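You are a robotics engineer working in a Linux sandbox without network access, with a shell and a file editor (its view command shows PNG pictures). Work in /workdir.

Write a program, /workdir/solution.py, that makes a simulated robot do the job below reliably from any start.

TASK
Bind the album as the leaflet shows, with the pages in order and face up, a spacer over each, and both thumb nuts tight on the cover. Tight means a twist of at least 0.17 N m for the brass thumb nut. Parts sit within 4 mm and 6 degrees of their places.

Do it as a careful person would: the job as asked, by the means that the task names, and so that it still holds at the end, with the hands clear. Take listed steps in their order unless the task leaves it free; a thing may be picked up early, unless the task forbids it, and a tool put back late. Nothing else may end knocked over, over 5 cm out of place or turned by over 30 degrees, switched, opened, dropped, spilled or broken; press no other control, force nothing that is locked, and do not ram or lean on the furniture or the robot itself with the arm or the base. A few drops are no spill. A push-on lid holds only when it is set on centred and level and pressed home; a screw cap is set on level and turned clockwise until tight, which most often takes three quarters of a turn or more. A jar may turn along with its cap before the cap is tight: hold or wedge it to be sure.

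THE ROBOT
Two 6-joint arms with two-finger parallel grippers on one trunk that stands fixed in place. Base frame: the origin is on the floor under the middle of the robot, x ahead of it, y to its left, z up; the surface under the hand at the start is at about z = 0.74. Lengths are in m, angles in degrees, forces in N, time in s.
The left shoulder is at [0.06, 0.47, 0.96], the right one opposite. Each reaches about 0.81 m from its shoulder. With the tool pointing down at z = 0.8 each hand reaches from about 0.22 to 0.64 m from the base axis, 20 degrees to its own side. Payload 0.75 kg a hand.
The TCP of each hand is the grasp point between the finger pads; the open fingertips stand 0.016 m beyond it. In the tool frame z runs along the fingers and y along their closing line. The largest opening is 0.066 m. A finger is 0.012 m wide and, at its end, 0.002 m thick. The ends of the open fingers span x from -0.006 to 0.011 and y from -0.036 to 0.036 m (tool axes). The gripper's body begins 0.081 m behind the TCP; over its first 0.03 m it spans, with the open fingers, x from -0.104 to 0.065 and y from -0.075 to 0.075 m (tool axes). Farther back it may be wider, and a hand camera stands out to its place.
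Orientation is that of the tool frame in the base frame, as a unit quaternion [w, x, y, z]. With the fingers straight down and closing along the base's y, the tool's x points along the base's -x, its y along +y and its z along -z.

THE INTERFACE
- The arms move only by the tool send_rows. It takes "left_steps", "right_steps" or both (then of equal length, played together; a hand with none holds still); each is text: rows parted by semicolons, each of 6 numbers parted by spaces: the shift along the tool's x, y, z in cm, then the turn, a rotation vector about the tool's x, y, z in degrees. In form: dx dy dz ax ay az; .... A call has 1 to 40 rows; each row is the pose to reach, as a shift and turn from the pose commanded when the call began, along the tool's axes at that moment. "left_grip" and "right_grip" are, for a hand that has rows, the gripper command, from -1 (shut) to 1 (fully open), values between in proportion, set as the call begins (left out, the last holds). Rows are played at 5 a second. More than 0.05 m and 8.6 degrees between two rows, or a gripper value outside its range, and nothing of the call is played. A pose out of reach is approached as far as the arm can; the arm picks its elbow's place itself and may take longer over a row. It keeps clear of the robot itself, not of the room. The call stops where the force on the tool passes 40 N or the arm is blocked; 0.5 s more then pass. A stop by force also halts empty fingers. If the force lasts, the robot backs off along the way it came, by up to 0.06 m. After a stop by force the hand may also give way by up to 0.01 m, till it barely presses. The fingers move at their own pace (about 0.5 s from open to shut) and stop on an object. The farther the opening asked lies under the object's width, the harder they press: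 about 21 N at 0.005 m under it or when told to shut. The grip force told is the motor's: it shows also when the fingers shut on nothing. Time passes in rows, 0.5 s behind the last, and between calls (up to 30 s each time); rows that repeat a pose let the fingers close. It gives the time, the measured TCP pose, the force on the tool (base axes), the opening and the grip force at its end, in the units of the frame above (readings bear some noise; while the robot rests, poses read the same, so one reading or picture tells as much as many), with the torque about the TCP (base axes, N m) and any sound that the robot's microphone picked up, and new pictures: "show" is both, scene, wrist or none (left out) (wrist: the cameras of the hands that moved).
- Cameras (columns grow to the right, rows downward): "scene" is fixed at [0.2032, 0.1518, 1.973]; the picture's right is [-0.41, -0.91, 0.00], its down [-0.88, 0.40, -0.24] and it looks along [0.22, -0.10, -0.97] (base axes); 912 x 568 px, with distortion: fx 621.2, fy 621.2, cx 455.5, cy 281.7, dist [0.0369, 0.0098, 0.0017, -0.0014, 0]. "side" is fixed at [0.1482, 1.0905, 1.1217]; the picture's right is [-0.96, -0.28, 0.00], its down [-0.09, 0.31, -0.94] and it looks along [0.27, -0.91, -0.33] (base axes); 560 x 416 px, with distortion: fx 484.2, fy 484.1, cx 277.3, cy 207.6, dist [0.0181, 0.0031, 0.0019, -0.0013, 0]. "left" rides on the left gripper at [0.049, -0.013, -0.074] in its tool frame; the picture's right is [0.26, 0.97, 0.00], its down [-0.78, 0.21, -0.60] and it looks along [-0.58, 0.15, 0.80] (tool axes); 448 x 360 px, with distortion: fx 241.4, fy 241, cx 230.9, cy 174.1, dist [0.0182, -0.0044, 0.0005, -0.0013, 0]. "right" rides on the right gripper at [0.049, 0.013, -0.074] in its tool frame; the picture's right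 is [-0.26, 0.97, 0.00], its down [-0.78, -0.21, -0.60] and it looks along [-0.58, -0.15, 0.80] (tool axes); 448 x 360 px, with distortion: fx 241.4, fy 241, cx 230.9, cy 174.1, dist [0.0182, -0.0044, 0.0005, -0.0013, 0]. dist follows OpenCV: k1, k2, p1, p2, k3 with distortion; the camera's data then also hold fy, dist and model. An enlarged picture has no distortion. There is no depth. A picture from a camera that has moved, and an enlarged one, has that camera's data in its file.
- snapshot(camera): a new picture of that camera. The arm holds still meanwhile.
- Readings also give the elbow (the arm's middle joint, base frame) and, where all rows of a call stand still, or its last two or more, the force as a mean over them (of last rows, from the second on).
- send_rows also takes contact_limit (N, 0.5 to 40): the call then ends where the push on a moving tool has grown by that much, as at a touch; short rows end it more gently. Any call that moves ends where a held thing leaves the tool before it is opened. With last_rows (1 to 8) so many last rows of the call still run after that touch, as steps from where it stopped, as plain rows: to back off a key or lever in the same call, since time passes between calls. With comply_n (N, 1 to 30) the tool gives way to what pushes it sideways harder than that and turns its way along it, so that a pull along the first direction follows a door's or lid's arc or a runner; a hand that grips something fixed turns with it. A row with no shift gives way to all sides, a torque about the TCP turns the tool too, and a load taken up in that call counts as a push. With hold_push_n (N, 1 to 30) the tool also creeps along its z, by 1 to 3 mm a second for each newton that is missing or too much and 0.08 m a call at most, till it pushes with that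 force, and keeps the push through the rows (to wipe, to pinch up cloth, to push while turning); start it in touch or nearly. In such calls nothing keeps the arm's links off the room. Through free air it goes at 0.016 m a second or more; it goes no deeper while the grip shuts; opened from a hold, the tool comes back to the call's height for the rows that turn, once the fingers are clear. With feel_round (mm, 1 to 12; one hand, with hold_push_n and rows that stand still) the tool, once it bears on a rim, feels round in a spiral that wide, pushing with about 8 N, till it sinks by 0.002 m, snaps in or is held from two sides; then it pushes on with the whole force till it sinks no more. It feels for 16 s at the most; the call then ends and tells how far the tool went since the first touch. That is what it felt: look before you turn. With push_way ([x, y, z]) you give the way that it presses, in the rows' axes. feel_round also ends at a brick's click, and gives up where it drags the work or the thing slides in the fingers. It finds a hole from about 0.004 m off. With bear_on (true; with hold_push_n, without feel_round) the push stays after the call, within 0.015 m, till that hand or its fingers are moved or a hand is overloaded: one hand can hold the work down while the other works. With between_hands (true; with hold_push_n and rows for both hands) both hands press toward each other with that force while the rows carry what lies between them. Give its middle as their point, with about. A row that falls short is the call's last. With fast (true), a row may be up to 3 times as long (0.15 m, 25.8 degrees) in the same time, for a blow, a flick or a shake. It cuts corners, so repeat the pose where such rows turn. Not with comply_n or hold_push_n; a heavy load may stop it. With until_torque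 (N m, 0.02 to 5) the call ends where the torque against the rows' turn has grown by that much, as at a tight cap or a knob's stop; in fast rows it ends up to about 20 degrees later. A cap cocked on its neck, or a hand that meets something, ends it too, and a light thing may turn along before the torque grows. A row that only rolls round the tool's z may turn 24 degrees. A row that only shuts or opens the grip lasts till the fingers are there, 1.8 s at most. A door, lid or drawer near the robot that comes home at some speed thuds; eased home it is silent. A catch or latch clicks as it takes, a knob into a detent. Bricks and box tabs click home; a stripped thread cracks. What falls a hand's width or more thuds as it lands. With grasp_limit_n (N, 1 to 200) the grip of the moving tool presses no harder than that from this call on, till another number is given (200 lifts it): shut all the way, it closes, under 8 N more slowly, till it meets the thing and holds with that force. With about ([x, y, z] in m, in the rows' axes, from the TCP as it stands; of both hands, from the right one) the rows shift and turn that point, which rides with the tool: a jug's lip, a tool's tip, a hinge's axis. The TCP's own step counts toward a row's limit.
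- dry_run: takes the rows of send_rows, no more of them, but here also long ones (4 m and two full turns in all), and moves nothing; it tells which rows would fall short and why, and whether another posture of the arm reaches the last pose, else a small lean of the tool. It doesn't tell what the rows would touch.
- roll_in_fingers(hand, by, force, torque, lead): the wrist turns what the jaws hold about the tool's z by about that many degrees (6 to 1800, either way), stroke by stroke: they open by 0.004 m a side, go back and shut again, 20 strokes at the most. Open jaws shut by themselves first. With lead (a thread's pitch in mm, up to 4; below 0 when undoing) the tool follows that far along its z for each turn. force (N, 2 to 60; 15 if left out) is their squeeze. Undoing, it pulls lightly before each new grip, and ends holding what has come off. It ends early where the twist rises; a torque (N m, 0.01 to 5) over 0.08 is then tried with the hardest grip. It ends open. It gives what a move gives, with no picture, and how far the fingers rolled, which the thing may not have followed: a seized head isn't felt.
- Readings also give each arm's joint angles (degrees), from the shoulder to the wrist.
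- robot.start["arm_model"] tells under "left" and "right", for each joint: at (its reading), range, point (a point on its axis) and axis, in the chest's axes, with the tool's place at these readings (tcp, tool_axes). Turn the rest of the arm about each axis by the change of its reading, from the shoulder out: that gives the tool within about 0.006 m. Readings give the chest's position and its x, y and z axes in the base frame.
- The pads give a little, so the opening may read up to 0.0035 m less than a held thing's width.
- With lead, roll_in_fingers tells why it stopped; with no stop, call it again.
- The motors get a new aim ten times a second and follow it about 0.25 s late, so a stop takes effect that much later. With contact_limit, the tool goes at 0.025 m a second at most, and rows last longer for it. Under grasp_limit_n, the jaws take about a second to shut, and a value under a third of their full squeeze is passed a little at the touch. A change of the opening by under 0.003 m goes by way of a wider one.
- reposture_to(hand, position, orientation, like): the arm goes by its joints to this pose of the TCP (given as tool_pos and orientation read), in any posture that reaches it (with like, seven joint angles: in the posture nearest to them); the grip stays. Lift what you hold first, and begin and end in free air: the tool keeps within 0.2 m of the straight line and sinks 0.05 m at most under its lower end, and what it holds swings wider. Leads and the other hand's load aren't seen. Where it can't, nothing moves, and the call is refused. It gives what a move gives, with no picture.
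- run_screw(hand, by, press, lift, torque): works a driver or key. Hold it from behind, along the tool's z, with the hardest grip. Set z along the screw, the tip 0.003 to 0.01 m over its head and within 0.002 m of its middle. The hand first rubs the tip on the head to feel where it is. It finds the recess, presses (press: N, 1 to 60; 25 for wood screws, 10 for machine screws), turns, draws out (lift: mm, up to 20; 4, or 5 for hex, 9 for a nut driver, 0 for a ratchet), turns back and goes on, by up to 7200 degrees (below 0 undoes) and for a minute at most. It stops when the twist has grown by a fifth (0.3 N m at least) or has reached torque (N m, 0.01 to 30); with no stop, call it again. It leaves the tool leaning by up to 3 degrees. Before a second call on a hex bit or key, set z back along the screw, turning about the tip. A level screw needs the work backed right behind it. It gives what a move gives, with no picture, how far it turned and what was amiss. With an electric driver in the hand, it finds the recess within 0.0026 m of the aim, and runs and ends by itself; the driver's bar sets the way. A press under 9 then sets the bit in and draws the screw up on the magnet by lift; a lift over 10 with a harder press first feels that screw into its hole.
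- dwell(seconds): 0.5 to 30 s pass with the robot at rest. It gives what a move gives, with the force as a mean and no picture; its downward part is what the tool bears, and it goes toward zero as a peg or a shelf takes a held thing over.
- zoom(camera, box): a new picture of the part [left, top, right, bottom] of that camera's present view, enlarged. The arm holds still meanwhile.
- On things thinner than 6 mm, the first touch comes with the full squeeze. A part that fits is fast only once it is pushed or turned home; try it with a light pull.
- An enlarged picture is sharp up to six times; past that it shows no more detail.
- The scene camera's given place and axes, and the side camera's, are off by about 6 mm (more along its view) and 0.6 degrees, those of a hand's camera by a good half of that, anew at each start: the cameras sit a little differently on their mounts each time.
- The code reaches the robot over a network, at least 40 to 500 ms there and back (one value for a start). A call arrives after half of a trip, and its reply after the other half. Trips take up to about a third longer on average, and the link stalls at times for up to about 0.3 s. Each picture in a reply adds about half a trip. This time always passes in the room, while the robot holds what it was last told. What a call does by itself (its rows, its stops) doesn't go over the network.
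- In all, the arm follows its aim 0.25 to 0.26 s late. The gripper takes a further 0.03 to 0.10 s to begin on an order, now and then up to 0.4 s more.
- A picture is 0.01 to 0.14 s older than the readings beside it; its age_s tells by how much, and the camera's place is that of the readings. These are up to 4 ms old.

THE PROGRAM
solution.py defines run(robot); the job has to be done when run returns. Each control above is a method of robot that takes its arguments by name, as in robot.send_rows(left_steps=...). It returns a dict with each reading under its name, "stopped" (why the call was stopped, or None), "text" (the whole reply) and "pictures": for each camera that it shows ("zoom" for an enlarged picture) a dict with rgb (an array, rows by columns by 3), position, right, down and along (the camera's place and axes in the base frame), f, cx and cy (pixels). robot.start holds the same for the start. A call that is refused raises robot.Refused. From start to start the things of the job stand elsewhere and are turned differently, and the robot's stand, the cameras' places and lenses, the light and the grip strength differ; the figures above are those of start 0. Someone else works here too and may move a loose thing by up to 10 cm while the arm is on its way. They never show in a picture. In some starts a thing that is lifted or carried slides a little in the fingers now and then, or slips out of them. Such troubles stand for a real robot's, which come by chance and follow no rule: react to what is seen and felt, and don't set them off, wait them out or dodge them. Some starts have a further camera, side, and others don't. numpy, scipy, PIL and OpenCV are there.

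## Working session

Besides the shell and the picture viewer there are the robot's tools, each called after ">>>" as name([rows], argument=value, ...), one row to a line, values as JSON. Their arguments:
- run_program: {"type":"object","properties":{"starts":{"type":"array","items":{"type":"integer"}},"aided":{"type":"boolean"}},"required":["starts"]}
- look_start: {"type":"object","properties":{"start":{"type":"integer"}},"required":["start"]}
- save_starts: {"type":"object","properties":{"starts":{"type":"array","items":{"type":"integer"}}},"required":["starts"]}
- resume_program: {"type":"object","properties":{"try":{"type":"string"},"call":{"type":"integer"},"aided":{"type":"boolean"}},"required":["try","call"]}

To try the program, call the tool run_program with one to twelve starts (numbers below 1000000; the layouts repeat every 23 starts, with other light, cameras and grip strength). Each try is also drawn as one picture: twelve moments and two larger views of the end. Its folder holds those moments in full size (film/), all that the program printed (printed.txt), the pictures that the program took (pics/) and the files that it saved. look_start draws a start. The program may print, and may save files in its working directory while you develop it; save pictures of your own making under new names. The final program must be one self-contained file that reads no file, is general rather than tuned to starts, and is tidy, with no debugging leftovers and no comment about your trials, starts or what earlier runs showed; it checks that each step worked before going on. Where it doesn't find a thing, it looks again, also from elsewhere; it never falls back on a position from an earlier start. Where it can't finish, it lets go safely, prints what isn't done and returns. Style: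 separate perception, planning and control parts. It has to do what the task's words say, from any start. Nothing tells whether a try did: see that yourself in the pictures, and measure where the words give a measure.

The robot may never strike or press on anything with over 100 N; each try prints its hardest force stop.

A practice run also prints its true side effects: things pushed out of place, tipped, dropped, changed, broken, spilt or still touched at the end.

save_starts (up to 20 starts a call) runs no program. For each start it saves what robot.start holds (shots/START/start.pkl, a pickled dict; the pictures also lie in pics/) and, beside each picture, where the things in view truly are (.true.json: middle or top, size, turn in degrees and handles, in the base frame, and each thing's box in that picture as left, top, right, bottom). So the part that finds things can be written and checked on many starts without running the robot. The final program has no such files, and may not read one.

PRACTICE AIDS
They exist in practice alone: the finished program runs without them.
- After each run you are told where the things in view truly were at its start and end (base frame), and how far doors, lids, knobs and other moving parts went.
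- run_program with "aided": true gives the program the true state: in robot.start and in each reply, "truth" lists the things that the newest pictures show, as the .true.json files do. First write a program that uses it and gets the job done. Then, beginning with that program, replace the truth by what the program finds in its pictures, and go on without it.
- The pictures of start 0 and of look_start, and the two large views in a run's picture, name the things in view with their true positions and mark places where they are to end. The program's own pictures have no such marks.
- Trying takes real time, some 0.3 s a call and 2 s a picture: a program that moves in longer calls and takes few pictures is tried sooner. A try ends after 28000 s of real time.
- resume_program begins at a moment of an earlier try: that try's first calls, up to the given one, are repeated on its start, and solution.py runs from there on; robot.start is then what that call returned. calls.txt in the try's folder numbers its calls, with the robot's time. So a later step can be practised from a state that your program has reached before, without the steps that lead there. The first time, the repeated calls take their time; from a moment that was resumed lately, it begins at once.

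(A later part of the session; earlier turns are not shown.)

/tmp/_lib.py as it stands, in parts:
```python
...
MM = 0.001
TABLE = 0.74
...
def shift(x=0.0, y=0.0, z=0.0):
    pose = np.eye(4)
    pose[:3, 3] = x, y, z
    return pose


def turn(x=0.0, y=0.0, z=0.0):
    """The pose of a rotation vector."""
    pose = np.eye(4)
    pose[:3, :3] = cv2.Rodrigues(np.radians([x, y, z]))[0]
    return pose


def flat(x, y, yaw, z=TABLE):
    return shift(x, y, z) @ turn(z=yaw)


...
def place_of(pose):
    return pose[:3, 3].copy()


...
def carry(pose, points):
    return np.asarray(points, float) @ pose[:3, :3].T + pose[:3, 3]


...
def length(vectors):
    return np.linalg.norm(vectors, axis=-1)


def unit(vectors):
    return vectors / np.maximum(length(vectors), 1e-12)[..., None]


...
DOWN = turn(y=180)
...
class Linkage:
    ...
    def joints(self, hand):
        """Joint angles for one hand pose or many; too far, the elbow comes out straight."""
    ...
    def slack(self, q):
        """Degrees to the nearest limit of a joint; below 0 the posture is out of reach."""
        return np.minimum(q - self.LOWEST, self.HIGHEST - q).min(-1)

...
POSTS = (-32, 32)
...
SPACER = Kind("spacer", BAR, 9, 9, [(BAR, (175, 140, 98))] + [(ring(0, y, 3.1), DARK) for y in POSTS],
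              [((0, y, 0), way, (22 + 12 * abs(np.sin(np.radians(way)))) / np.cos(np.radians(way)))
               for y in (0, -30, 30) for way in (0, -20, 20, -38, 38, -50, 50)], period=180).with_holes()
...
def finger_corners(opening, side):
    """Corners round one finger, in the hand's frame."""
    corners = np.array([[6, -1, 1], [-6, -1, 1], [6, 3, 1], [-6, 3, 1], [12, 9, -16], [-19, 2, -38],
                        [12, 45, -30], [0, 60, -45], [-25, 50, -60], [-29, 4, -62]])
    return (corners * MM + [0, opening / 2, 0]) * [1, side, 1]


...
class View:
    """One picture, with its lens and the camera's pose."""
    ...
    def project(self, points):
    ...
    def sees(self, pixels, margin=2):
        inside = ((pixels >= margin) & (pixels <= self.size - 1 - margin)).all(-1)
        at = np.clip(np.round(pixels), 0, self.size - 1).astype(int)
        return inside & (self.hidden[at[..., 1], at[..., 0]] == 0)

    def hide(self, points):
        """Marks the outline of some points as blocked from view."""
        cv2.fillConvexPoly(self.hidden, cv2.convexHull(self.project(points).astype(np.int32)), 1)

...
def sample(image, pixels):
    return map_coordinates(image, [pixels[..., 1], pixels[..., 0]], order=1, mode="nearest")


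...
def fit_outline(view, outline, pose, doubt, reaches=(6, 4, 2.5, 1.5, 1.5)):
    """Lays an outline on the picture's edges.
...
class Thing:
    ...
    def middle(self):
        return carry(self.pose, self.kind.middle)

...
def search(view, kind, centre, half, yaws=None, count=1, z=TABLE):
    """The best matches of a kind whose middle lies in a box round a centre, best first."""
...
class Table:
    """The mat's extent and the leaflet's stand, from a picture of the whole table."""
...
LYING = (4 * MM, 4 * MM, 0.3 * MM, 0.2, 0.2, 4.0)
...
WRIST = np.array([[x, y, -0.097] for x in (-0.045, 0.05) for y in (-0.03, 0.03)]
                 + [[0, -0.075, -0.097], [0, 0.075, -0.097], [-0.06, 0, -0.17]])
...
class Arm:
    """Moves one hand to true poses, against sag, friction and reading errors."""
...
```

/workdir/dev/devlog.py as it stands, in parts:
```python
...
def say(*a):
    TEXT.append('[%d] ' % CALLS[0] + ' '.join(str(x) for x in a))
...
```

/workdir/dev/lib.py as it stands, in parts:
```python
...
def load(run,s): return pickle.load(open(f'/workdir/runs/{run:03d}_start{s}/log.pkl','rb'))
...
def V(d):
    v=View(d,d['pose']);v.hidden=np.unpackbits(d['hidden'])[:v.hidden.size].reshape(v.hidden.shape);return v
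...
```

```bash
cd /workdir; ls runs | tail -12; grep -h "reach " runs/03[5-9]_*/say.txt | cut -c1-220 | head -20; cat dev/ed.py dev/d7.py; cat dev/lib.py
```

```text
037_start5
037_start6
037_start7
038_start0
039_start10
039_start11
039_start12
039_start13
039_start14
039_start16
039_start8
039_start9
[258] reach right hed as far as the arm can: row 21 (row 21: the arm would meet the other arm; short by 0.012 m and 8.0 degrees)
[261] reach right oached as far as the arm can: row 1 (row 1: the arm would meet the other arm; short by 0.02 m and 5.0 degrees)
[263] reach right ed as far as the arm can: row 1 (row 1: the arm would meet the robot's body; short by 0.027 m and 5.0 degrees)
[264] reach right ed as far as the arm can: row 1 (row 1: the arm would meet the robot's body; short by 0.039 m and 3.0 degrees)
[271] reach right r as the arm can: row 15 (row 15: joint 2 at its end (1 is at the shoulder); short by 0.011 m and 2.0 degrees)
def sub(f,a,b,n=1):
    f='/workdir/dev/src/'+f if '/' not in f else f
    s=open(f).read();assert a in s,(f,a);open(f,'w').write(s.replace(a,b) if n==0 else s.replace(a,b,n))
"""d7.py run start first last : calls in brief"""
from lib import *
import sys
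np.set_printoptions(suppress=True,linewidth=200,precision=3)
run,s,a,b=map(int,sys.argv[1:5]); N0=int(os.environ.get('N0',0))
calls=[k for t,k in load(run,s) if t=='call']
for i in range(a-1-N0,min(b-N0,len(calls))):
    c=calls[i]; r=c['reply']; kw=c['kw']
    rows=kw.get('right_steps','').split(';')
    tr=[(t['centre'],t['yaw']) for t in r.get('truth') or [] if ('nut' in t['name'] and t['centre'][2]>0.79) or 'cover' in t['name']] if 'show' in kw else ''
    print(i+1+N0,c['name'][:4],len(rows),np.round(list(map(float,rows[-1].split())),1).tolist(),[(k[-6:],round(v,2) if isinstance(v,float) else v) for k,v in kw.items() if k not in('right_steps','camera','box')], 'z%.1f'%((r['right_tool_pos'][2]-0.016-0.74)*1e3) if 'right_tool_pos' in r else '',r.get('right_force'),r.get('right_moment'),r.get('right_opening'),r.get('right_finger_force'),tr)
import glob,re,os
_src=''.join(open(f).read() for f in sorted(glob.glob('/workdir/dev/src/s*.py')))
open('/tmp/_lib.py','w').write(_src)
exec(compile(_src,'/tmp/_lib.py','exec'))
import pickle,time
from plot import grid,panel
def load(run,s): return pickle.load(open(f'/workdir/runs/{run:03d}_start{s}/log.pkl','rb'))
def bgr(a): return np.clip(a[...,::-1],0,255).astype(np.uint8).copy()
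def overlay(view,outline,pose,scale=2,im=None,col=(0,0,255)):
    if im is None: im=cv2.resize(bgr(view.rgb),None,fx=scale,fy=scale,interpolation=cv2.INTER_CUBIC)
    for u in trace(view,outline,pose)[1]:
        cv2.circle(im,tuple(int(round(((v+.5)*scale-.5)*16)) for v in u),14,col,-1,cv2.LINE_AA,4)
    return im
def V(d):
    v=View(d,d['pose']);v.hidden=np.unpackbits(d['hidden'])[:v.hidden.size].reshape(v.hidden.shape);return v
KIND={k.name:k for k in KIT}
def say(*a):pass
def note(*a,**k):pass
def mmdeg(o): return np.round(np.asarray(o) * [1e3, 1e3, 1e3, 1, 1, 1][:len(o)], 1)
np.set_printoptions(suppress=True, linewidth=200)
```

```bash
cd /workdir/dev; cat d2.py; cat simplan.py; ls /workdir/shots | tr '\n' ' '
```

```text
"""d2.py run start call... : pictures noted at these calls, with overlays"""
from lib import *
import sys
run,s=int(sys.argv[1]),int(sys.argv[2]);want=list(map(int,sys.argv[3:]))
L=load(run,s);n=int(os.environ.get('N0',0));out=[]
for tag,d in L:
    if tag=='call': n+=1;continue
    if n in want and 'view' in d:
        v=V(d['view']);sc=520/v.size[0];im=None
        if tag=='sight': im=overlay(v,KIND[d['kind']].outline,d['part'],sc)
        elif tag=='look': im=overlay(v,KIND[d['kind']].outline,d['pose'],sc)
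        elif tag=='cover': im=overlay(v,COVER.outline,d['pose'],sc)
        elif tag=='nut': im=overlay(v,NUT.outline,d['pose'],sc)
        if im is None: im=cv2.resize(bgr(v.rgb),None,fx=sc,fy=sc)
        im=cv2.copyMakeBorder(im,0,60,0,0,0)[:420,:520];im=cv2.copyMakeBorder(im,0,420-len(im),0,520-im.shape[1],0)
        cv2.putText(im,f'{n} {tag}',(5,20),0,.7,(0,255,255),2);out.append(im)
out=out[:9];out+=[0*out[0]]*(-len(out)%3)
cv2.imwrite('/tmp/a.png',np.vstack([np.hstack(out[i:i+3]) for i in range(0,len(out),3)]))
# planner only, on the true layouts
from lib import *
import lib,sys
from layouts import things as tr
from a21 import kind_of,truth_pose
def table_of(s):
    st=pickle.load(open(f'../shots/{s}/start.pkl','rb'))
    v=View(st['pictures']['scene']);v.pose=pose_from_grid(v)
    image, seen, corner = v.from_above((0.55, 0.0), (0.45, 0.85), 0.004, TABLE)
    xs, ys = (corner[i] + .004 * np.arange(seen.shape[1 - i]) for i in (0, 1))
    # paint the rim over the arms
    look=features(image);look-=np.median(look[:,abs(ys)<.6][:,:,(xs>.5)&(xs<.65)],axis=(1,2))[:,None,None]
    wood=((look[0]>.6)&(look[2]<-.15))[abs(ys)<.45].mean(0);near=xs[(wood>.5)&(xs<.36)].max(initial=.19)
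    class W:
        def from_above(self,*a):
            im=image.copy();im[:,(xs<=near)&(xs>near-.02)]=WOOD;return im,seen,corner
    return Table(W())
def simulate(s,seed=None):
    tb=table_of(s);P=Planner(tb);rng=np.random.default_rng(seed)
    P.things=[Thing(kind_of(t['name']),truth_pose(t)) for t in tr(s) if 'leaf' not in t['name']]
    if seed is not None:
        for t in P.things:
            for _ in range(50 if rng.random()<.4 else 0):
                a=rng.uniform(0,7);d=rng.uniform(.03,.1);m=t.middle
                p=shift(m[0]+d*np.cos(a),m[1]+d*np.sin(a),TABLE)@turn(z=yaw_of(t.pose)+rng.uniform(-25,25))@shift(*-t.kind.middle);n=Thing(t.kind,p)
                if tb.holds(n.footprint).all() and min(gaps_to(o,t.kind,p[None])[0] for o in [tb.leaflet]+[o.footprint for o in P.things if o is not t])>.01 and min(length(n.middle[:2]-l.shoulder[:2]) for l in LINKAGES.values())<.66: t.pose=p;break
    out=[];t0=time.time();hops=0
    try:
        for k in KIT:
            if not any(t.kind is k for t in P.things): out.append('(no %s)'%k.name);continue
            for i in range(12):
                m=P.next_move(k);g=m.grasp
                if m.pose is None: P.things.remove(m.thing);out.append(f'+{g.tilt or ""}');break
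                site=P.is_site(m);hops+=1
                P.route(m.side,m.thing.pose@g.hold,m.pose@g.hold,carry(inverse(g.hold),np.c_[k.body,0*k.body[:,0]]))
                m.thing.pose=shift(*rng.normal(0,.004,2))@m.pose;out.append(f'{m.thing.kind.name[:3]}:{m.side[0]}{g.tilt or ""}'+('!%d'%(g.width/MM) if g.rough else ''))
                if site: P.album=m.thing;P.things.remove(m.thing);out.append('|');break
            else: raise Trouble('loop')
    except Trouble as e: out.append('TROUBLE '+str(e))
    print(s,np.round([tb.near,tb.leaflet[:,0].min()],2),None if P.album is None else (*np.round(P.album.pose[:2,3],2).tolist(),round(yaw_of(P.album.pose))),'%ds'%(time.time()-t0),hops,' '.join(out),flush=True)
    return P
if __name__=='__main__':
    a=[x for x in sys.argv[1:] if not x.startswith('s')];seed=[int(x[1:]) for x in sys.argv[1:] if x.startswith('s')]
    for s in (map(int,a) if a else range(23)): simulate(s,seed[0]*100+s if seed else None)
0 1 10 11 12 13 14 15 16 17 18 19 2 20 21 22 3 4 5 6 7 8 9 
```

```bash
cd /workdir/dev; cat > /tmp/t.py <<'E'
import sys;sys.path.insert(0,'/workdir/dev')
from lib import *
calls=[k for t,k in load(39,11) if t=='call']
for i in (257,260,270):
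    c=calls[i];print(i+1,len(c['kw'].get('right_steps','').split(';')),c['reply']['stopped'],c['reply']['text'][:700].replace('\n',' | '));print()
E
python /tmp/t.py; cd ..; grep -h -i "TROUBLE\|slipped" runs/03[5-9]_*/say.txt | cut -c1-140; for d in runs/03[5-9]_*; do echo $d $(grep -c . $d/say.txt) $(tail -3 $d/printed.txt | cut -c1-100 | tr '\n' '|'); done
```

```text
258 30 None t: 808.6 | left_tool_pos: [0.3761, -0.0456, 0.9364] | left_orientation: [0.266, 0.751, 0.577, -0.178] | left_force: [-6.8, 4.4, -0.2] | left_moment: [-0.18, -0.33, 0.1] | left_opening: 0.0659 | left_finger_force: 1.1 | left_joint angles: [52.0, 32.9, 0.0, 73.4, 28.7, 45.3, -68.2] | left_elbow: [0.1909, 0.3021, 1.1791] | right_tool_pos: [0.3934, -0.0974, 0.8568] | right_orientation: [0.011, 0.814, -0.581, 0.006] | right_force: [1.3, -9.9, 0.7] | right_moment: [0.66, 0.66, -0.51] | right_opening: 0.0284 | right_finger_force: 31.5 | right_joint angles: [48.5, 36.2, 0.0, 75.4, -0.9, 69.5, -60.2] | right_elbow: [0.2091, -0.301, 1.1671] | right hand out of reach, approached as far as the arm can: row 21 (row 21: the arm would meet

261 4 None t: 812.7 | left_tool_pos: [0.3754, -0.0459, 0.936] | left_orientation: [0.265, 0.752, 0.577, -0.179] | left_force: [-4.7, 4.1, 0.5] | left_moment: [-0.05, -0.21, 0.03] | left_opening: 0.0659 | left_finger_force: 0.5 | left_joint angles: [52.1, 32.9, 0.0, 73.4, 28.8, 45.3, -68.2] | left_elbow: [0.1909, 0.3021, 1.1791] | right_tool_pos: [0.3939, -0.0965, 0.8567] | right_orientation: [0.01, 0.816, -0.578, 0.007] | right_force: [2.7, -6.1, 1.6] | right_moment: [0.31, 0.56, -0.34] | right_opening: 0.0659 | right_finger_force: 0.0 | right_joint angles: [48.6, 36.2, 0.0, 75.3, -1.1, 69.4, -60.5] | right_elbow: [0.2091, -0.301, 1.1671] | right hand out of reach, approached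 as far as the arm can: row 1 (row 1: the arm would meet the 

271 27 None t: 844.8 | left_tool_pos: [0.1212, 0.7818, 0.9874] | left_orientation: [0.02, -0.647, 0.763, 0.003] | left_force: [1.1, 0.9, 0.2] | left_moment: [0.05, 0.05, -0.01] | left_opening: 0.0659 | left_finger_force: 0.0 | left_joint angles: [-79.6, -7.3, 0.0, 112.4, 1.2, 72.9, 0.6] | left_elbow: [0.0641, 0.4909, 1.265] | right_tool_pos: [0.6606, -0.5255, 0.7668] | right_orientation: [-0.004, -0.331, 0.943, -0.028] | right_force: [-12.7, 0.9, 3.2] | right_moment: [-0.08, -0.05, -0.07] | right_opening: 0.0659 | right_finger_force: 0.2 | right_joint angles: [-4.2, 70.3, 0.0, 27.1, -3.2, 81.7, -42.6] | right_elbow: [0.3619, -0.492, 1.005] | right hand out of reach, approached as far as the arm can: row 15 (row 15: joint 2 at its end (1

[455] TROUBLE fastening a nut the nut does not get tight 
[459] TROUBLE fastening a nut the album is not where it was 
[463] TROUBLE fastening a nut the album is not where it was 
[467] TROUBLE fastening a nut the album is not where it was 
[471] TROUBLE fastening a nut the album is not where it was 
[475] TROUBLE fastening a nut the album is not where it was 
[37] TROUBLE setting out the back the right arm was stopped in row 9 (right hand): the held thing left the tool; the commanded pose is now t
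[104] TROUBLE threading the orange page the orange page does not lie on the stack 
[240] TROUBLE threading the purple page the purple page is not where it was 
[482] TROUBLE threading the cover the cover is not in the hand as it should be 
[518] TROUBLE fastening a nut the fingers missed the nut 
[527] TROUBLE fastening a nut the fingers missed the nut 
[536] TROUBLE fastening a nut the fingers missed the nut 
[625] TROUBLE fastening a nut the right arm fell short 
[633] TROUBLE fastening a nut the fingers missed the nut 
[642] TROUBLE fastening a nut the fingers missed the nut 
[652] TROUBLE fastening a nut the album is not where it was 
[665] TROUBLE fastening a nut the album is not where it was 
[678] TROUBLE fastening a nut the album is not where it was 
[417] TROUBLE fastening a nut the nut turns on without getting tight 
[524] TROUBLE fastening a nut the nut does not get tight 
[529] TROUBLE fastening a nut the album is not where it was 
[533] TROUBLE fastening a nut the album is not where it was 
[537] TROUBLE fastening a nut the album is not where it was 
[541] TROUBLE fastening a nut the album is not where it was 
[420] TROUBLE fastening a nut the fingers missed the nut 
[500] TROUBLE fastening a nut the nut is not on its post 
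[528] TROUBLE fastening a nut the album is not where it was 
[543] TROUBLE fastening a nut the album is not where it was 
[558] TROUBLE fastening a nut the album is not where it was 
[573] TROUBLE fastening a nut the album is not where it was 
[530] TROUBLE fastening a nut the nut is not on its post 
[543] TROUBLE fastening a nut the nut is not where it was 
[551] TROUBLE fastening a nut the nut is not where it was 
[559] TROUBLE fastening a nut the nut is not where it was 
[567] TROUBLE fastening a nut the nut is not where it was 
[575] TROUBLE fastening a nut the nut is not where it was 
[520] TROUBLE checking a nut the nut does not sit on the cover 
[527] TROUBLE checking a nut the nut does not sit on the cover 
[534] TROUBLE checking a nut the nut does not sit on the cover 
[541] TROUBLE checking a nut the nut does not sit on the cover 
[548] TROUBLE checking a nut the nut does not sit on the cover 
[555] TROUBLE checking a nut the nut does not sit on the cover 
[427] TROUBLE threading the spacer the right arm was stopped in row 8 (right hand): the held thing left the tool; the commanded pose is now 
[544] TROUBLE fastening a nut the nut is not on its post 
[570] TROUBLE fastening a nut the nut is not on its post 
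[695] TROUBLE fastening a nut the nut is not on its post 
[700] TROUBLE fastening a nut the album is not where it was 
[712] TROUBLE fastening a nut the nut is not where it was 
[720] TROUBLE fastening a nut the nut is not where it was 
[727] TROUBLE fastening a nut the nut is not where it was 
[734] TROUBLE fastening a nut the nut is not where it was 
[457] TROUBLE checking a nut the nut does not sit on the cover 
[464] TROUBLE checking a nut the nut does not sit on the cover 
[471] TROUBLE checking a nut the nut does not sit on the cover 
[478] TROUBLE checking a nut the nut does not sit on the cover 
[485] TROUBLE checking a nut the nut does not sit on the cover 
[492] TROUBLE checking a nut the nut does not sit on the cover 
[581] TROUBLE fastening a nut the right arm was stopped in row 7 (right hand): the held thing left the tool; the commanded pose is now the m
[62] TROUBLE setting out the back the right arm was stopped in row 15 (right hand): the held thing left the tool; the commanded pose is now 
[257] TROUBLE threading the purple page the purple page is not in the hand as it should be 
[270] TROUBLE threading the purple page the right arm fell short 
[277] TROUBLE threading the purple page the purple page is not where it was 
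[282] TROUBLE threading the purple page the purple page is not where it was 
[300] TROUBLE threading the purple page no purple page can be reached 
[318] TROUBLE threading the purple page no purple page can be reached 
[383] TROUBLE threading the spacer no spacer can be reached 
[401] TROUBLE threading the spacer no spacer can be reached 
[419] TROUBLE threading the spacer no spacer can be reached 
[437] TROUBLE threading the spacer no spacer can be reached 
[455] TROUBLE threading the spacer no spacer can be reached 
[473] TROUBLE threading the spacer no spacer can be reached 
[419] TROUBLE threading the cover the cover does not lie on the stack 
[433] TROUBLE threading the cover the cover is not where it was 
[452] TROUBLE threading the cover no cover can be reached 
[470] TROUBLE threading the cover no cover can be reached 
[488] TROUBLE threading the cover no cover can be reached 
[506] TROUBLE threading the cover no cover can be reached 
runs/035_start0 350 While fastening a nut: the album is not where it was|While fastening a nut: the album is not where it was|Not done: fastening a nut, fastening a nut, checking a nut, checking a nut|
runs/035_start1 500 While fastening a nut: the album is not where it was|While fastening a nut: the album is not where it was|Not done: fastening a nut, checking a nut, checking a nut|
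runs/035_start2 429 While fastening a nut: the album is not where it was|While fastening a nut: the album is not where it was|Not done: fastening a nut, fastening a nut, checking a nut, checking a nut|
runs/035_start3 417 While fastening a nut: the album is not where it was|While fastening a nut: the album is not where it was|Not done: fastening a nut, fastening a nut, checking a nut, checking a nut|
runs/036_start1
runs/037_start4 429 While fastening a nut: the nut is not where it was|While fastening a nut: the nut is not where it was|Not done: fastening a nut, checking a nut, checking a nut|
runs/037_start5 418 While checking a nut: the nut does not sit on the cover|While checking a nut: the nut does not sit on the cover|Not done: checking a nut, checking a nut|
runs/037_start6 575 While fastening a nut: the nut is not where it was|While fastening a nut: the nut is not where it was|Not done: fastening a nut, checking a nut, checking a nut|
runs/037_start7 372 While checking a nut: the nut does not sit on the cover|While checking a nut: the nut does not sit on the cover|Not done: checking a nut, checking a nut|
runs/038_start0 181 The album is bound.|
runs/039_start10 466 While fastening a nut: the right arm was stopped in row 7 (right hand): the held thing left the tool|The album is bound.|
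runs/039_start11 239 While threading the purple page: no purple page can be reached|While threading the purple page: no purple page can be reached|Not done: threading the purple page, threading the spacer, threading the yellow page, threading the |
runs/039_start12 415 The album is bound.|
runs/039_start13 342 While threading the spacer: no spacer can be reached|While threading the spacer: no spacer can be reached|Not done: threading the spacer, threading the cover, fastening a nut, fastening a nut, checking a nu|
runs/039_start14 432 The album is bound.|
runs/039_start16 437 The album is bound.|
runs/039_start8 355 While threading the cover: no cover can be reached|While threading the cover: no cover can be reached|Not done: threading the cover, fastening a nut, fastening a nut, checking a nut, checking a nut|
runs/039_start9 459 The album is bound.|grep: runs/036_start1/say.txt: No such file or directory
```

```bash
cd /workdir; grep -n "CHECKPOINT threading the cover" runs/039_start8/say.txt; awk '/CHECKPOINT threading the cover/{f=1} f' runs/039_start8/say.txt | head -32 | cut -c1-210; grep -h "stopped" runs/03[5-9]_*/say.txt | grep -v torque | cut -c1-130
```

```text
249:[379] CHECKPOINT threading the cover
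[379] CHECKPOINT threading the cover
[383] map album 0.78 [-2.8  1.4  0.   0.   0.  -0.2]
[383] map 3 of 3 []
[383] move cover left tilt 0  [0.37  0.174] -> (array([0.286, 0.03 ]), -90)
[384] look left cover grid True quality 1.81 moved [-1.4 -3.6 -0.2 -0.1 -0.2  0. ] err [-0.8  2.   0.1 -2.3]
[385] look left cover grid True quality 1.70 moved [ 0.7  0.2 -0.2 -0.1 -0.1  0. ] err [-0.5  1.8  0.  -2.3]
[387] grasp off [-1.4  0.  -0.4  0.3  0.3 -0.1]
[388] closed 0.0331 32.7 off [-0.  -0.1 -0.6  0.2 -0.  -0.1]
[390] placed 0.0331 [-0.3  0.4 -1.8  0.1  0.1  0. ]
[392] move cover right tilt 0  [ 0.287 -0.034] -> None
[396] look right cover grid True quality 1.86 moved [ 4.5  4.7 -0.3 -0.1 -0.1 -0. ] err [ 0.2  0.3 -1.6  2.8]
[397] look right cover grid True quality 1.81 moved [ 0.   0.1 -0.2  0.1  0.1  0.1] err [ 0.4  0.4 -1.4  3. ]
[399] grasp off [ 1.1  0.6  1.   0.2 -0.2  0.2]
[400] closed 0.0331 33.0 off [ 1.   0.9  0.8  0.3 -0.4  0.2]
[403] post True [-6.1  1.8 -1.  -2. ] [ 0.1  1.3  1.  -0.1 -0.5  0.6]
[404] sight cover share 0.87 0.74 rel [ 2.5 -1.4 84.7 -0.3  0.3 -0.2] surprise [ 1.6  1.3 -1.5 -0.3  0.3  0.2] album [-0.  -2.3 -1.5  0.1]
[406] sight cover share 0.86 0.74 rel [-0.   1.5 79.7  0.   0.3 -0.4] surprise [-1.1  1.4  2.3  0.1  0.4 -0.3] album [0.2 0.5 0.6 0.2]
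[407]   settle [[-0.96, -0.93, 1.04], [-0.96, -0.87, 0.82]]
[408]   settle [[-0.58, 0.27, -0.69], [-0.58, 0.25, -0.91]]
[409]   settle [[0.18, 1.0, 0.39], [0.17, 0.99, 0.62]]
[410]   settle [[-0.35, 0.07, -0.26], [-0.35, 0.06, -0.11]]
[412] sight cover share 0.88 0.73 rel [-0.3 -0.4 68.3  0.2  0.1 -0.1] surprise [-0.4  0.2 -0.1  0.   0.  -0.1] album [-0.4  0.1  0.2  0. ]
[414] sight cover share 0.83 0.73 rel [-0.6 -0.4 66.4 -0.2  3.4 -0.2] surprise [-0.3 -0.   4.1 -0.2  3.5  0. ] album [-0.   0.  -0.1 -0. ]
[418] sight cover share 0.77 0.73 rel [-0.1 -0.8 66.1 -0.   4.6 -0.4] surprise [-0.1 -0.8  6.1 -0.   4.6 -0.4] album [ 0.2  0.   0.1 -0.1]
[419] sight cover share 0.79 0.73 rel [-0.2 -0.8 66.2 -0.   4.6 -0.4] surprise [-0.2 -0.8  6.2 -0.   4.6 -0.4] album [-0. -0. -0.  0.]
[419] TROUBLE threading the cover the cover does not lie on the stack 
[425] map album 0.30 [-5.9 18.   0.   0.   0.  -0. ]
[425] map 3 of 3 [('cover', 0.0)]
[427] album share 0.59
[427] post True [-5.8  1.9 -1.1 -2. ] [ 1.5 -3.9 -0.1  0.2 -0.3  1.1]
[428] album share 0.49
[428] sight cover share 0.79 0.78 rel [-0.1 -0.8 66.2  0.   4.8 -0.3] surprise [-0.1 -0.8  6.2  0.   4.8 -0.3] album [-1.2  4.8 -0.2 -1.2]
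[37] stopped right stopped in row 9 (right hand): the held thing left the tool; the commanded pose is now the measured one
[37] TROUBLE setting out the back the right arm was stopped in row 9 (right hand): the held thing left the tool; the commanded pos
[484] stopped right stopped in row 3 (right hand): the force on the tool passed its limit at 72 N (the readings are from after the
[427] stopped right stopped in row 8 (right hand): the held thing left the tool; the commanded pose is now the measured one
[427] TROUBLE threading the spacer the right arm was stopped in row 8 (right hand): the held thing left the tool; the commanded po
[238] stopped right stopped in row 11 (right hand): the force on the tool passed its limit at 40 N (the readings are from after th
[581] stopped right stopped in row 7 (right hand): the held thing left the tool; the commanded pose is now the measured one
[581] TROUBLE fastening a nut the right arm was stopped in row 7 (right hand): the held thing left the tool; the commanded pose is
[62] stopped right stopped in row 15 (right hand): the held thing left the tool; the commanded pose is now the measured one
[62] TROUBLE setting out the back the right arm was stopped in row 15 (right hand): the held thing left the tool; the commanded po
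[272] stopped right stopped in row 7 (right hand): the arm was blocked; the commanded pose is now the measured one
[336] stopped right stopped in row 6 (right hand): the force on the tool passed its limit at 40 N (the readings are from after the
[108] stopped right stopped in row 6 (right hand): the force on the tool passed its limit at 40 N (the readings are from after the
```

```bash
cd /workdir; cat > /tmp/t.py <<'E'
import re,glob,numpy as np
np.set_printoptions(suppress=True,linewidth=200,precision=1)
rows=[]
for f in sorted(glob.glob('runs/03[579]_*/say.txt')):
    cur=None
    for l in open(f):
        if 'CHECKPOINT' in l: cur=[f[5:-8],l.split('CHECKPOINT')[1].strip()[14:],[]];rows.append(cur)
        m=re.search(r'sight .* rel \[([^\]]*)\]',l)
        if m: cur[2].append(list(map(float,m.group(1).split())))
import collections
for name in ('spacer','page','cover'):
    pl=[];n=collections.Counter()
    for r in rows:
        if name in r[1] and r[2]:
            a=np.array(r[2]);n[len(a)]+=1
            if len(a)==5: pl.append(a)
    pl=np.array(pl);print(name,n)
    for i in (1,2,3):
        print('  ',i,'mean',pl[:,i].mean(0),'sd',pl[:,i].std(0),'max',abs(pl[:,i]-pl[:,i].mean(0)).max(0))
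    print('  z after plunge',np.sort(pl[:,2,2]))
E
python /tmp/t.py
```

```text
spacer Counter({5: 72, 11: 1, 4: 1, 6: 1, 7: 1})
   1 mean [-0.4  0.9 80.5  0.1 -0.  -0.2] sd [0.7 0.9 1.2 0.2 0.2 0.3] max [1.9 1.9 2.8 0.4 0.6 1.3]
   2 mean [-0.3 -0.2 67.8  0.  -0.   0.1] sd [0.4 0.4 0.7 0.1 0.2 0.2] max [1.4 1.  1.5 0.4 0.4 0.7]
   3 mean [-0.7 -0.1 32.  -0.2  0.   0.1] sd [ 1.1  0.5 15.8  1.1  0.2  1.1] max [ 6.7  1.  35.7  5.1  0.5  5.5]
  z after plunge [66.3 66.4 66.6 66.7 66.8 66.8 66.9 66.9 66.9 66.9 67.1 67.2 67.2 67.2 67.2 67.2 67.3 67.3 67.3 67.4 67.4 67.4 67.6 67.6 67.6 67.6 67.6 67.7 67.7 67.8 67.8 67.8 67.8 67.8 67.8 67.8 67.8 67.9 67.9
 67.9 67.9 68.  68.  68.  68.  68.1 68.1 68.2 68.2 68.2 68.2 68.3 68.3 68.3 68.3 68.4 68.4 68.4 68.4 68.4 68.6 68.6 68.6 68.6 68.8 68.8 69.  69.1 69.2 69.2 69.3 69.3]
page Counter({5: 76, 6: 1, 7: 1})
   1 mean [-0.6  1.1 80.9  0.2  0.1 -0.1] sd [1.1 0.8 1.  0.3 0.2 0.3] max [3.2 2.1 2.5 1.6 1.6 0.8]
   2 mean [-0.5 -0.3 68.  -0.1  0.  -0. ] sd [0.7 1.7 0.9 0.6 0.2 0.2] max [ 4.5 14.7  5.8  4.7  0.9  0.9]
   3 mean [-0.8 -0.  31.1 -0.1  1.  -0.1] sd [ 1.6  0.6 15.9  0.7  2.3  0.5] max [11.5  2.4 36.5  3.2 12.   2.7]
  z after plunge [66.5 66.7 66.9 67.  67.  67.1 67.2 67.2 67.3 67.3 67.3 67.3 67.3 67.4 67.4 67.4 67.4 67.5 67.5 67.5 67.5 67.6 67.6 67.6 67.6 67.7 67.7 67.7 67.7 67.7 67.7 67.8 67.8 67.8 67.8 67.8 67.9 67.9 67.9
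 67.9 67.9 67.9 68.  68.  68.  68.  68.  68.  68.1 68.1 68.1 68.1 68.1 68.2 68.2 68.2 68.3 68.3 68.3 68.4 68.4 68.4 68.5 68.5 68.5 68.5 68.6 68.6 68.6 68.6 68.6 68.8 68.9 69.  69.2 73.8]
cover Counter({5: 11, 9: 1, 11: 1, 8: 1})
   1 mean [ 0.4  0.  78.7 -0.1 -0.2 -0.1] sd [1.  0.8 0.8 0.2 0.2 0.3] max [1.7 1.5 1.9 0.4 0.4 0.6]
   2 mean [-0.7  0.1 68.  -0.1 -0.  -0. ] sd [0.4 0.3 0.7 0.1 0.1 0.2] max [0.6 0.7 1.3 0.1 0.3 0.4]
   3 mean [-0.8 -0.2 63.6  0.1  1.   0. ] sd [0.5 0.4 1.8 0.2 1.1 0.3] max [1.  1.2 3.6 0.5 2.2 0.7]
  z after plunge [66.7 67.2 67.4 67.5 67.7 68.2 68.3 68.3 68.7 68.7 68.9]
```

```bash
cd /workdir/dev; cat layouts.py | head -20; sed -n 1,25p a21.py; cat > f1.py <<'E'
# hole contrast of spacer candidates: true ones and ghosts
from lib import *
import sys
rows=[]
for d in sorted(glob.glob('../runs/03[3-9]_*/log.pkl')):
    L=pickle.load(open(d,'rb'))
    m=[k for t,k in L if t=='map']
    if not m or len(m[0]['things'])<12: continue
    s=int(d.split('start')[1].split('/')[0])
    v=V(m[0]['view']);tb=Table(v)
    from layouts import things as tr
    T=[np.array(t['centre'][:2]) for t in tr(s%23) if 'spacer' in t['name']]
    for th in search(v,SPACER,(tb.near+.29,(tb.left+tb.right)/2),(.31,.63),count=16):
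        if th.score<.45: continue
        p=fit_outline(v,SPACER.outline,th.pose,LYING,(2,1.5,1))
        pts=np.array([[[0,y+dy,9] for dy in (0,-8,8)] for y in POSTS])*MM
        g=np.log(v.rgb.mean(2)+20)
        best=-9
        for dy in np.arange(-6,6.1,1):
          for dx in (-2,-1,0,1,2):
            a=sample(g,v.project(carry(th.pose,pts+[dx*MM,dy*MM,0])))
            best=max(best,(a[:,1:].min(1)-a[:,0]).min())
        true=min(length(t-th.middle[:2]) for t in T)<.015
        rows.append((s,true,th.score,p[1],best,th.middle[0]-tb.near))
rows=np.array(rows);np.set_printoptions(precision=2)
a=rows[rows[:,1]==1];print(len(a));print(a[np.argsort(a[:,4])][:8])
b=rows[rows[:,1]==0];print(len(b));print(b[np.argsort(-b[:,4])][:14])
print(a[np.argsort(a[:,5])][:6])
E
python f1.py
```

```text
import json,glob,numpy as np,cv2
def things(s):
    T={}
    for f in sorted(glob.glob(f'/workdir/shots/{s}/pics/000_*.true.json')):
        for t in json.load(open(f))['things']:
            T[(t['name'],tuple(t['centre']))]=t
    return list(T.values())
if __name__=='__main__':
    ims=[]
    col={'orange':(0,140,255),'green':(0,170,0),'purple':(160,0,120),'yellow':(0,210,230),'pink':(180,130,255),'back':(200,60,0),'cover':(120,30,0),'spacer':(60,100,140),'nut':(0,120,160)}
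    for s in range(23):
        im=np.full((250,400,3),255,np.uint8)
        f=lambda p:(int(200-p[1]*280),int(250-(p[0]-0.02)*280))
        for m in (1,-1):
            cv2.circle(im,f((0.06,0.47*m)),int(0.6*280),(200,200,200))
        for t in things(s):
            c=np.array(t['centre'][:2]);a=np.radians(t['yaw']);ex=np.array([np.cos(a),np.sin(a)]);ey=np.array([-ex[1],ex[0]])
            k=[v for n,v in col.items() if n in t['name']];k=k[0] if k else (0,0,0)
            sz=t['size']
            P=[f(c+ex*sz[0]/2*i+ey*sz[1]/2*j) for i,j in((1,1),(1,-1),(-1,-1),(-1,1))]
from lib import *
from layouts import things as tr
def kind_of(n):
    for k in KIT:
        if k.name.split()[0] in n: return k
def truth_pose(t):
    k=kind_of(t['name']); return flat(*t['centre'][:2],t['yaw'])@shift(*-k.middle)
if __name__=='__main__':
  ims=[]
  for s in(0,2,9,15,19):
    L=load(13,s)
    for t,kw in L:
        if t=='fingers':
            class R: start={f"{kw['side']}_orientation":[0,0,1,0],f"{kw['side']}_tool_pos":[.4,0,1]}
            A=Arm(R,kw['side']);t0=time.time();M,sh=camera_mount(View(kw['pic'],A.mount),kw['opening']);print(s,kw['side'],np.round(offset(A.mount,M)*[1e3,1e3,1e3,1,1,1],2),round(sh,2),round(time.time()-t0,2))
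    kw=[kw for t,kw in L if t=='scene'][0];v=View(kw['pic']);P=pose_from_grid(v);print('grid',v.grid_info,None if P is None else np.round(offset(v.pose,P)*[1e3,1e3,1e3,1,1,1],2))
    if P is not None:v.pose=P
    t0=time.time();T=Table(v);F=survey(v,T,KIT);print(s,round(time.time()-t0,1),np.round([T.near,T.left,T.right],3),len(F))
    o=''
    for th in F:
        t=min((t for t in kw['truth'] if kind_of(t['name'])==th.kind),key=lambda t:length(np.array(t['centre'][:2])-th.middle[:2]))
        o+=f"{th.kind.name[:4]} {th.score:.2f} {np.round((th.middle[:2]-t['centre'][:2])*1e3)} {wrapped(yaw_of(th.pose)-t['yaw'],th.kind.period or 1):.0f}; "
    print(o)
    im=bgr(v.rgb)
    for th in F: overlay(v,th.kind.outline,th.pose,1,im)
105
[[17.    1.    0.78  0.88  0.35  0.32]
 [17.    1.    0.78  0.96  0.37  0.4 ]
 [16.    1.    0.79  0.97  0.41  0.41]
 [18.    1.    0.79  0.67  0.44  0.32]
 [18.    1.    0.79  0.67  0.44  0.32]
 [ 3.    1.    0.78  1.    0.45  0.31]
 [ 0.    1.    0.8   0.96  0.48  0.23]
 [16.    1.    0.78  0.94  0.49  0.27]]
231
[[14.    0.    0.56  0.83  0.8   0.1 ]
 [10.    0.    0.54  0.71  0.71  0.09]
 [ 2.    0.    0.51  0.69  0.71  0.06]
 [ 6.    0.    0.57  0.79  0.69  0.1 ]
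 [15.    0.    0.49  0.79  0.65  0.14]
 [15.    0.    0.5   0.8   0.65  0.14]
 [ 1.    0.    0.53  0.76  0.64  0.1 ]
 [13.    0.    0.56  0.76  0.62  0.06]
 [ 8.    0.    0.53  0.77  0.54  0.08]
 [ 0.    0.    0.52  0.81  0.45  0.09]
 [17.    0.    0.53  0.81  0.39  0.07]
 [13.    0.    0.54  0.38  0.09  0.18]
 [ 4.    0.    0.57  0.46  0.09  0.18]
 [ 2.    0.    0.5   0.41  0.08  0.42]]
[[13.    1.    0.61  0.79  0.72  0.  ]
 [ 3.    1.    0.75  0.99  0.77  0.06]
 [12.    1.    0.84  0.8   1.11  0.07]
 [16.    1.    0.82  1.    0.7   0.12]
 [10.    1.    0.78  1.    0.83  0.13]
 [ 5.    1.    0.8   0.96  0.72  0.17]]
```

```bash
cd /workdir/dev; cat > f2.py <<'E'
# coverage of scan poses
from lib import *
st=pickle.load(open('../shots/0/start.pkl','rb'))
class R: start=st
arm=Arm(R,'right');lk=arm.linkage
X,Y=np.meshgrid(np.arange(.19,.8,.02),np.arange(-.64,.64,.02));P=np.c_[X.ravel(),Y.ravel(),0*X.ravel()+TABLE]
want=(length(P[:,:2]-lk.shoulder[:2])<.72)&(P[:,1]<.03)
def cover(r,b,t,h=.17):
    hand=flat(*lk.shoulder[:2],b,TABLE+h)@shift(r)@turn(y=t)@DOWN
    if lk.slack(lk.joints(hand))<8: return None
    w=carry(hand,WRIST)
    v=View(st['pictures']['right'],hand@arm.mount)
    for s in(1,-1): v.hide(carry(hand,finger_corners(.066,s)))
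    c=place_of(hand)+.12*unit((place_of(hand)-v.eye)*[1,1,0])
    return v.sees(v.project(P),10)&(length(P-v.eye)<.45)&(abs(P-c)[:,:2].max(1)<.24)&want,w[:,0].min(),w[:,2].min()
cur=np.zeros(len(P),bool)
for r in(.32,.52):
    for b in(60,25,-10): cur|=cover(r,b,-8)[0]
print('now',cur.sum()/want.sum())
for t in (-8,0,10):
  C={(r,b,t):cover(r,b,t) for r in np.round(np.arange(.2,.56,.04),2) for b in range(-40,80,5)}
  C={k:v for k,v in C.items() if v is not None and (v[1]>.16 or k[1]<30)}
  best=(0,)
  rng=np.random.default_rng(0);keys=list(C)
  for n in (6,7):
   best=(0,)
   for rep in range(6):
    S=[keys[i] for i in rng.choice(len(keys),n)]
    for it in range(4):
        for i in range(n):
            o=np.any([C[k][0] for j,k in enumerate(S) if j!=i],0)
            S[i]=max(keys,key=lambda k:(o|C[k][0]).sum()+.01*C[k][0].sum())
    best=max(best,(np.any([C[k][0] for k in S],0).sum()/want.sum(),sorted(S)))
   print(t,n,round(best[0],3),[(float(a),b) for a,b,c in best[1]])
E
python f2.py
```

```text
now 0.7321237993596584
-8 6 0.902 [(0.24, -10), (0.24, 40), (0.36, 60), (0.4, 35), (0.44, 15), (0.48, -5)]
-8 7 0.914 [(0.24, -10), (0.24, 40), (0.36, 50), (0.4, 30), (0.44, 15), (0.44, 50), (0.48, -5)]
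0 6 0.947 [(0.2, 10), (0.2, 30), (0.36, 60), (0.4, -5), (0.4, 35), (0.44, 15)]
0 7 0.973 [(0.2, -10), (0.2, 25), (0.32, 50), (0.4, 35), (0.44, -5), (0.44, 15), (0.44, 60)]
10 6 0.985 [(0.2, 15), (0.32, 60), (0.4, -5), (0.4, 10), (0.4, 35), (0.44, 55)]
10 7 0.997 [(0.2, 10), (0.2, 25), (0.32, 60), (0.4, -5), (0.4, 10), (0.4, 35), (0.44, 55)]
```

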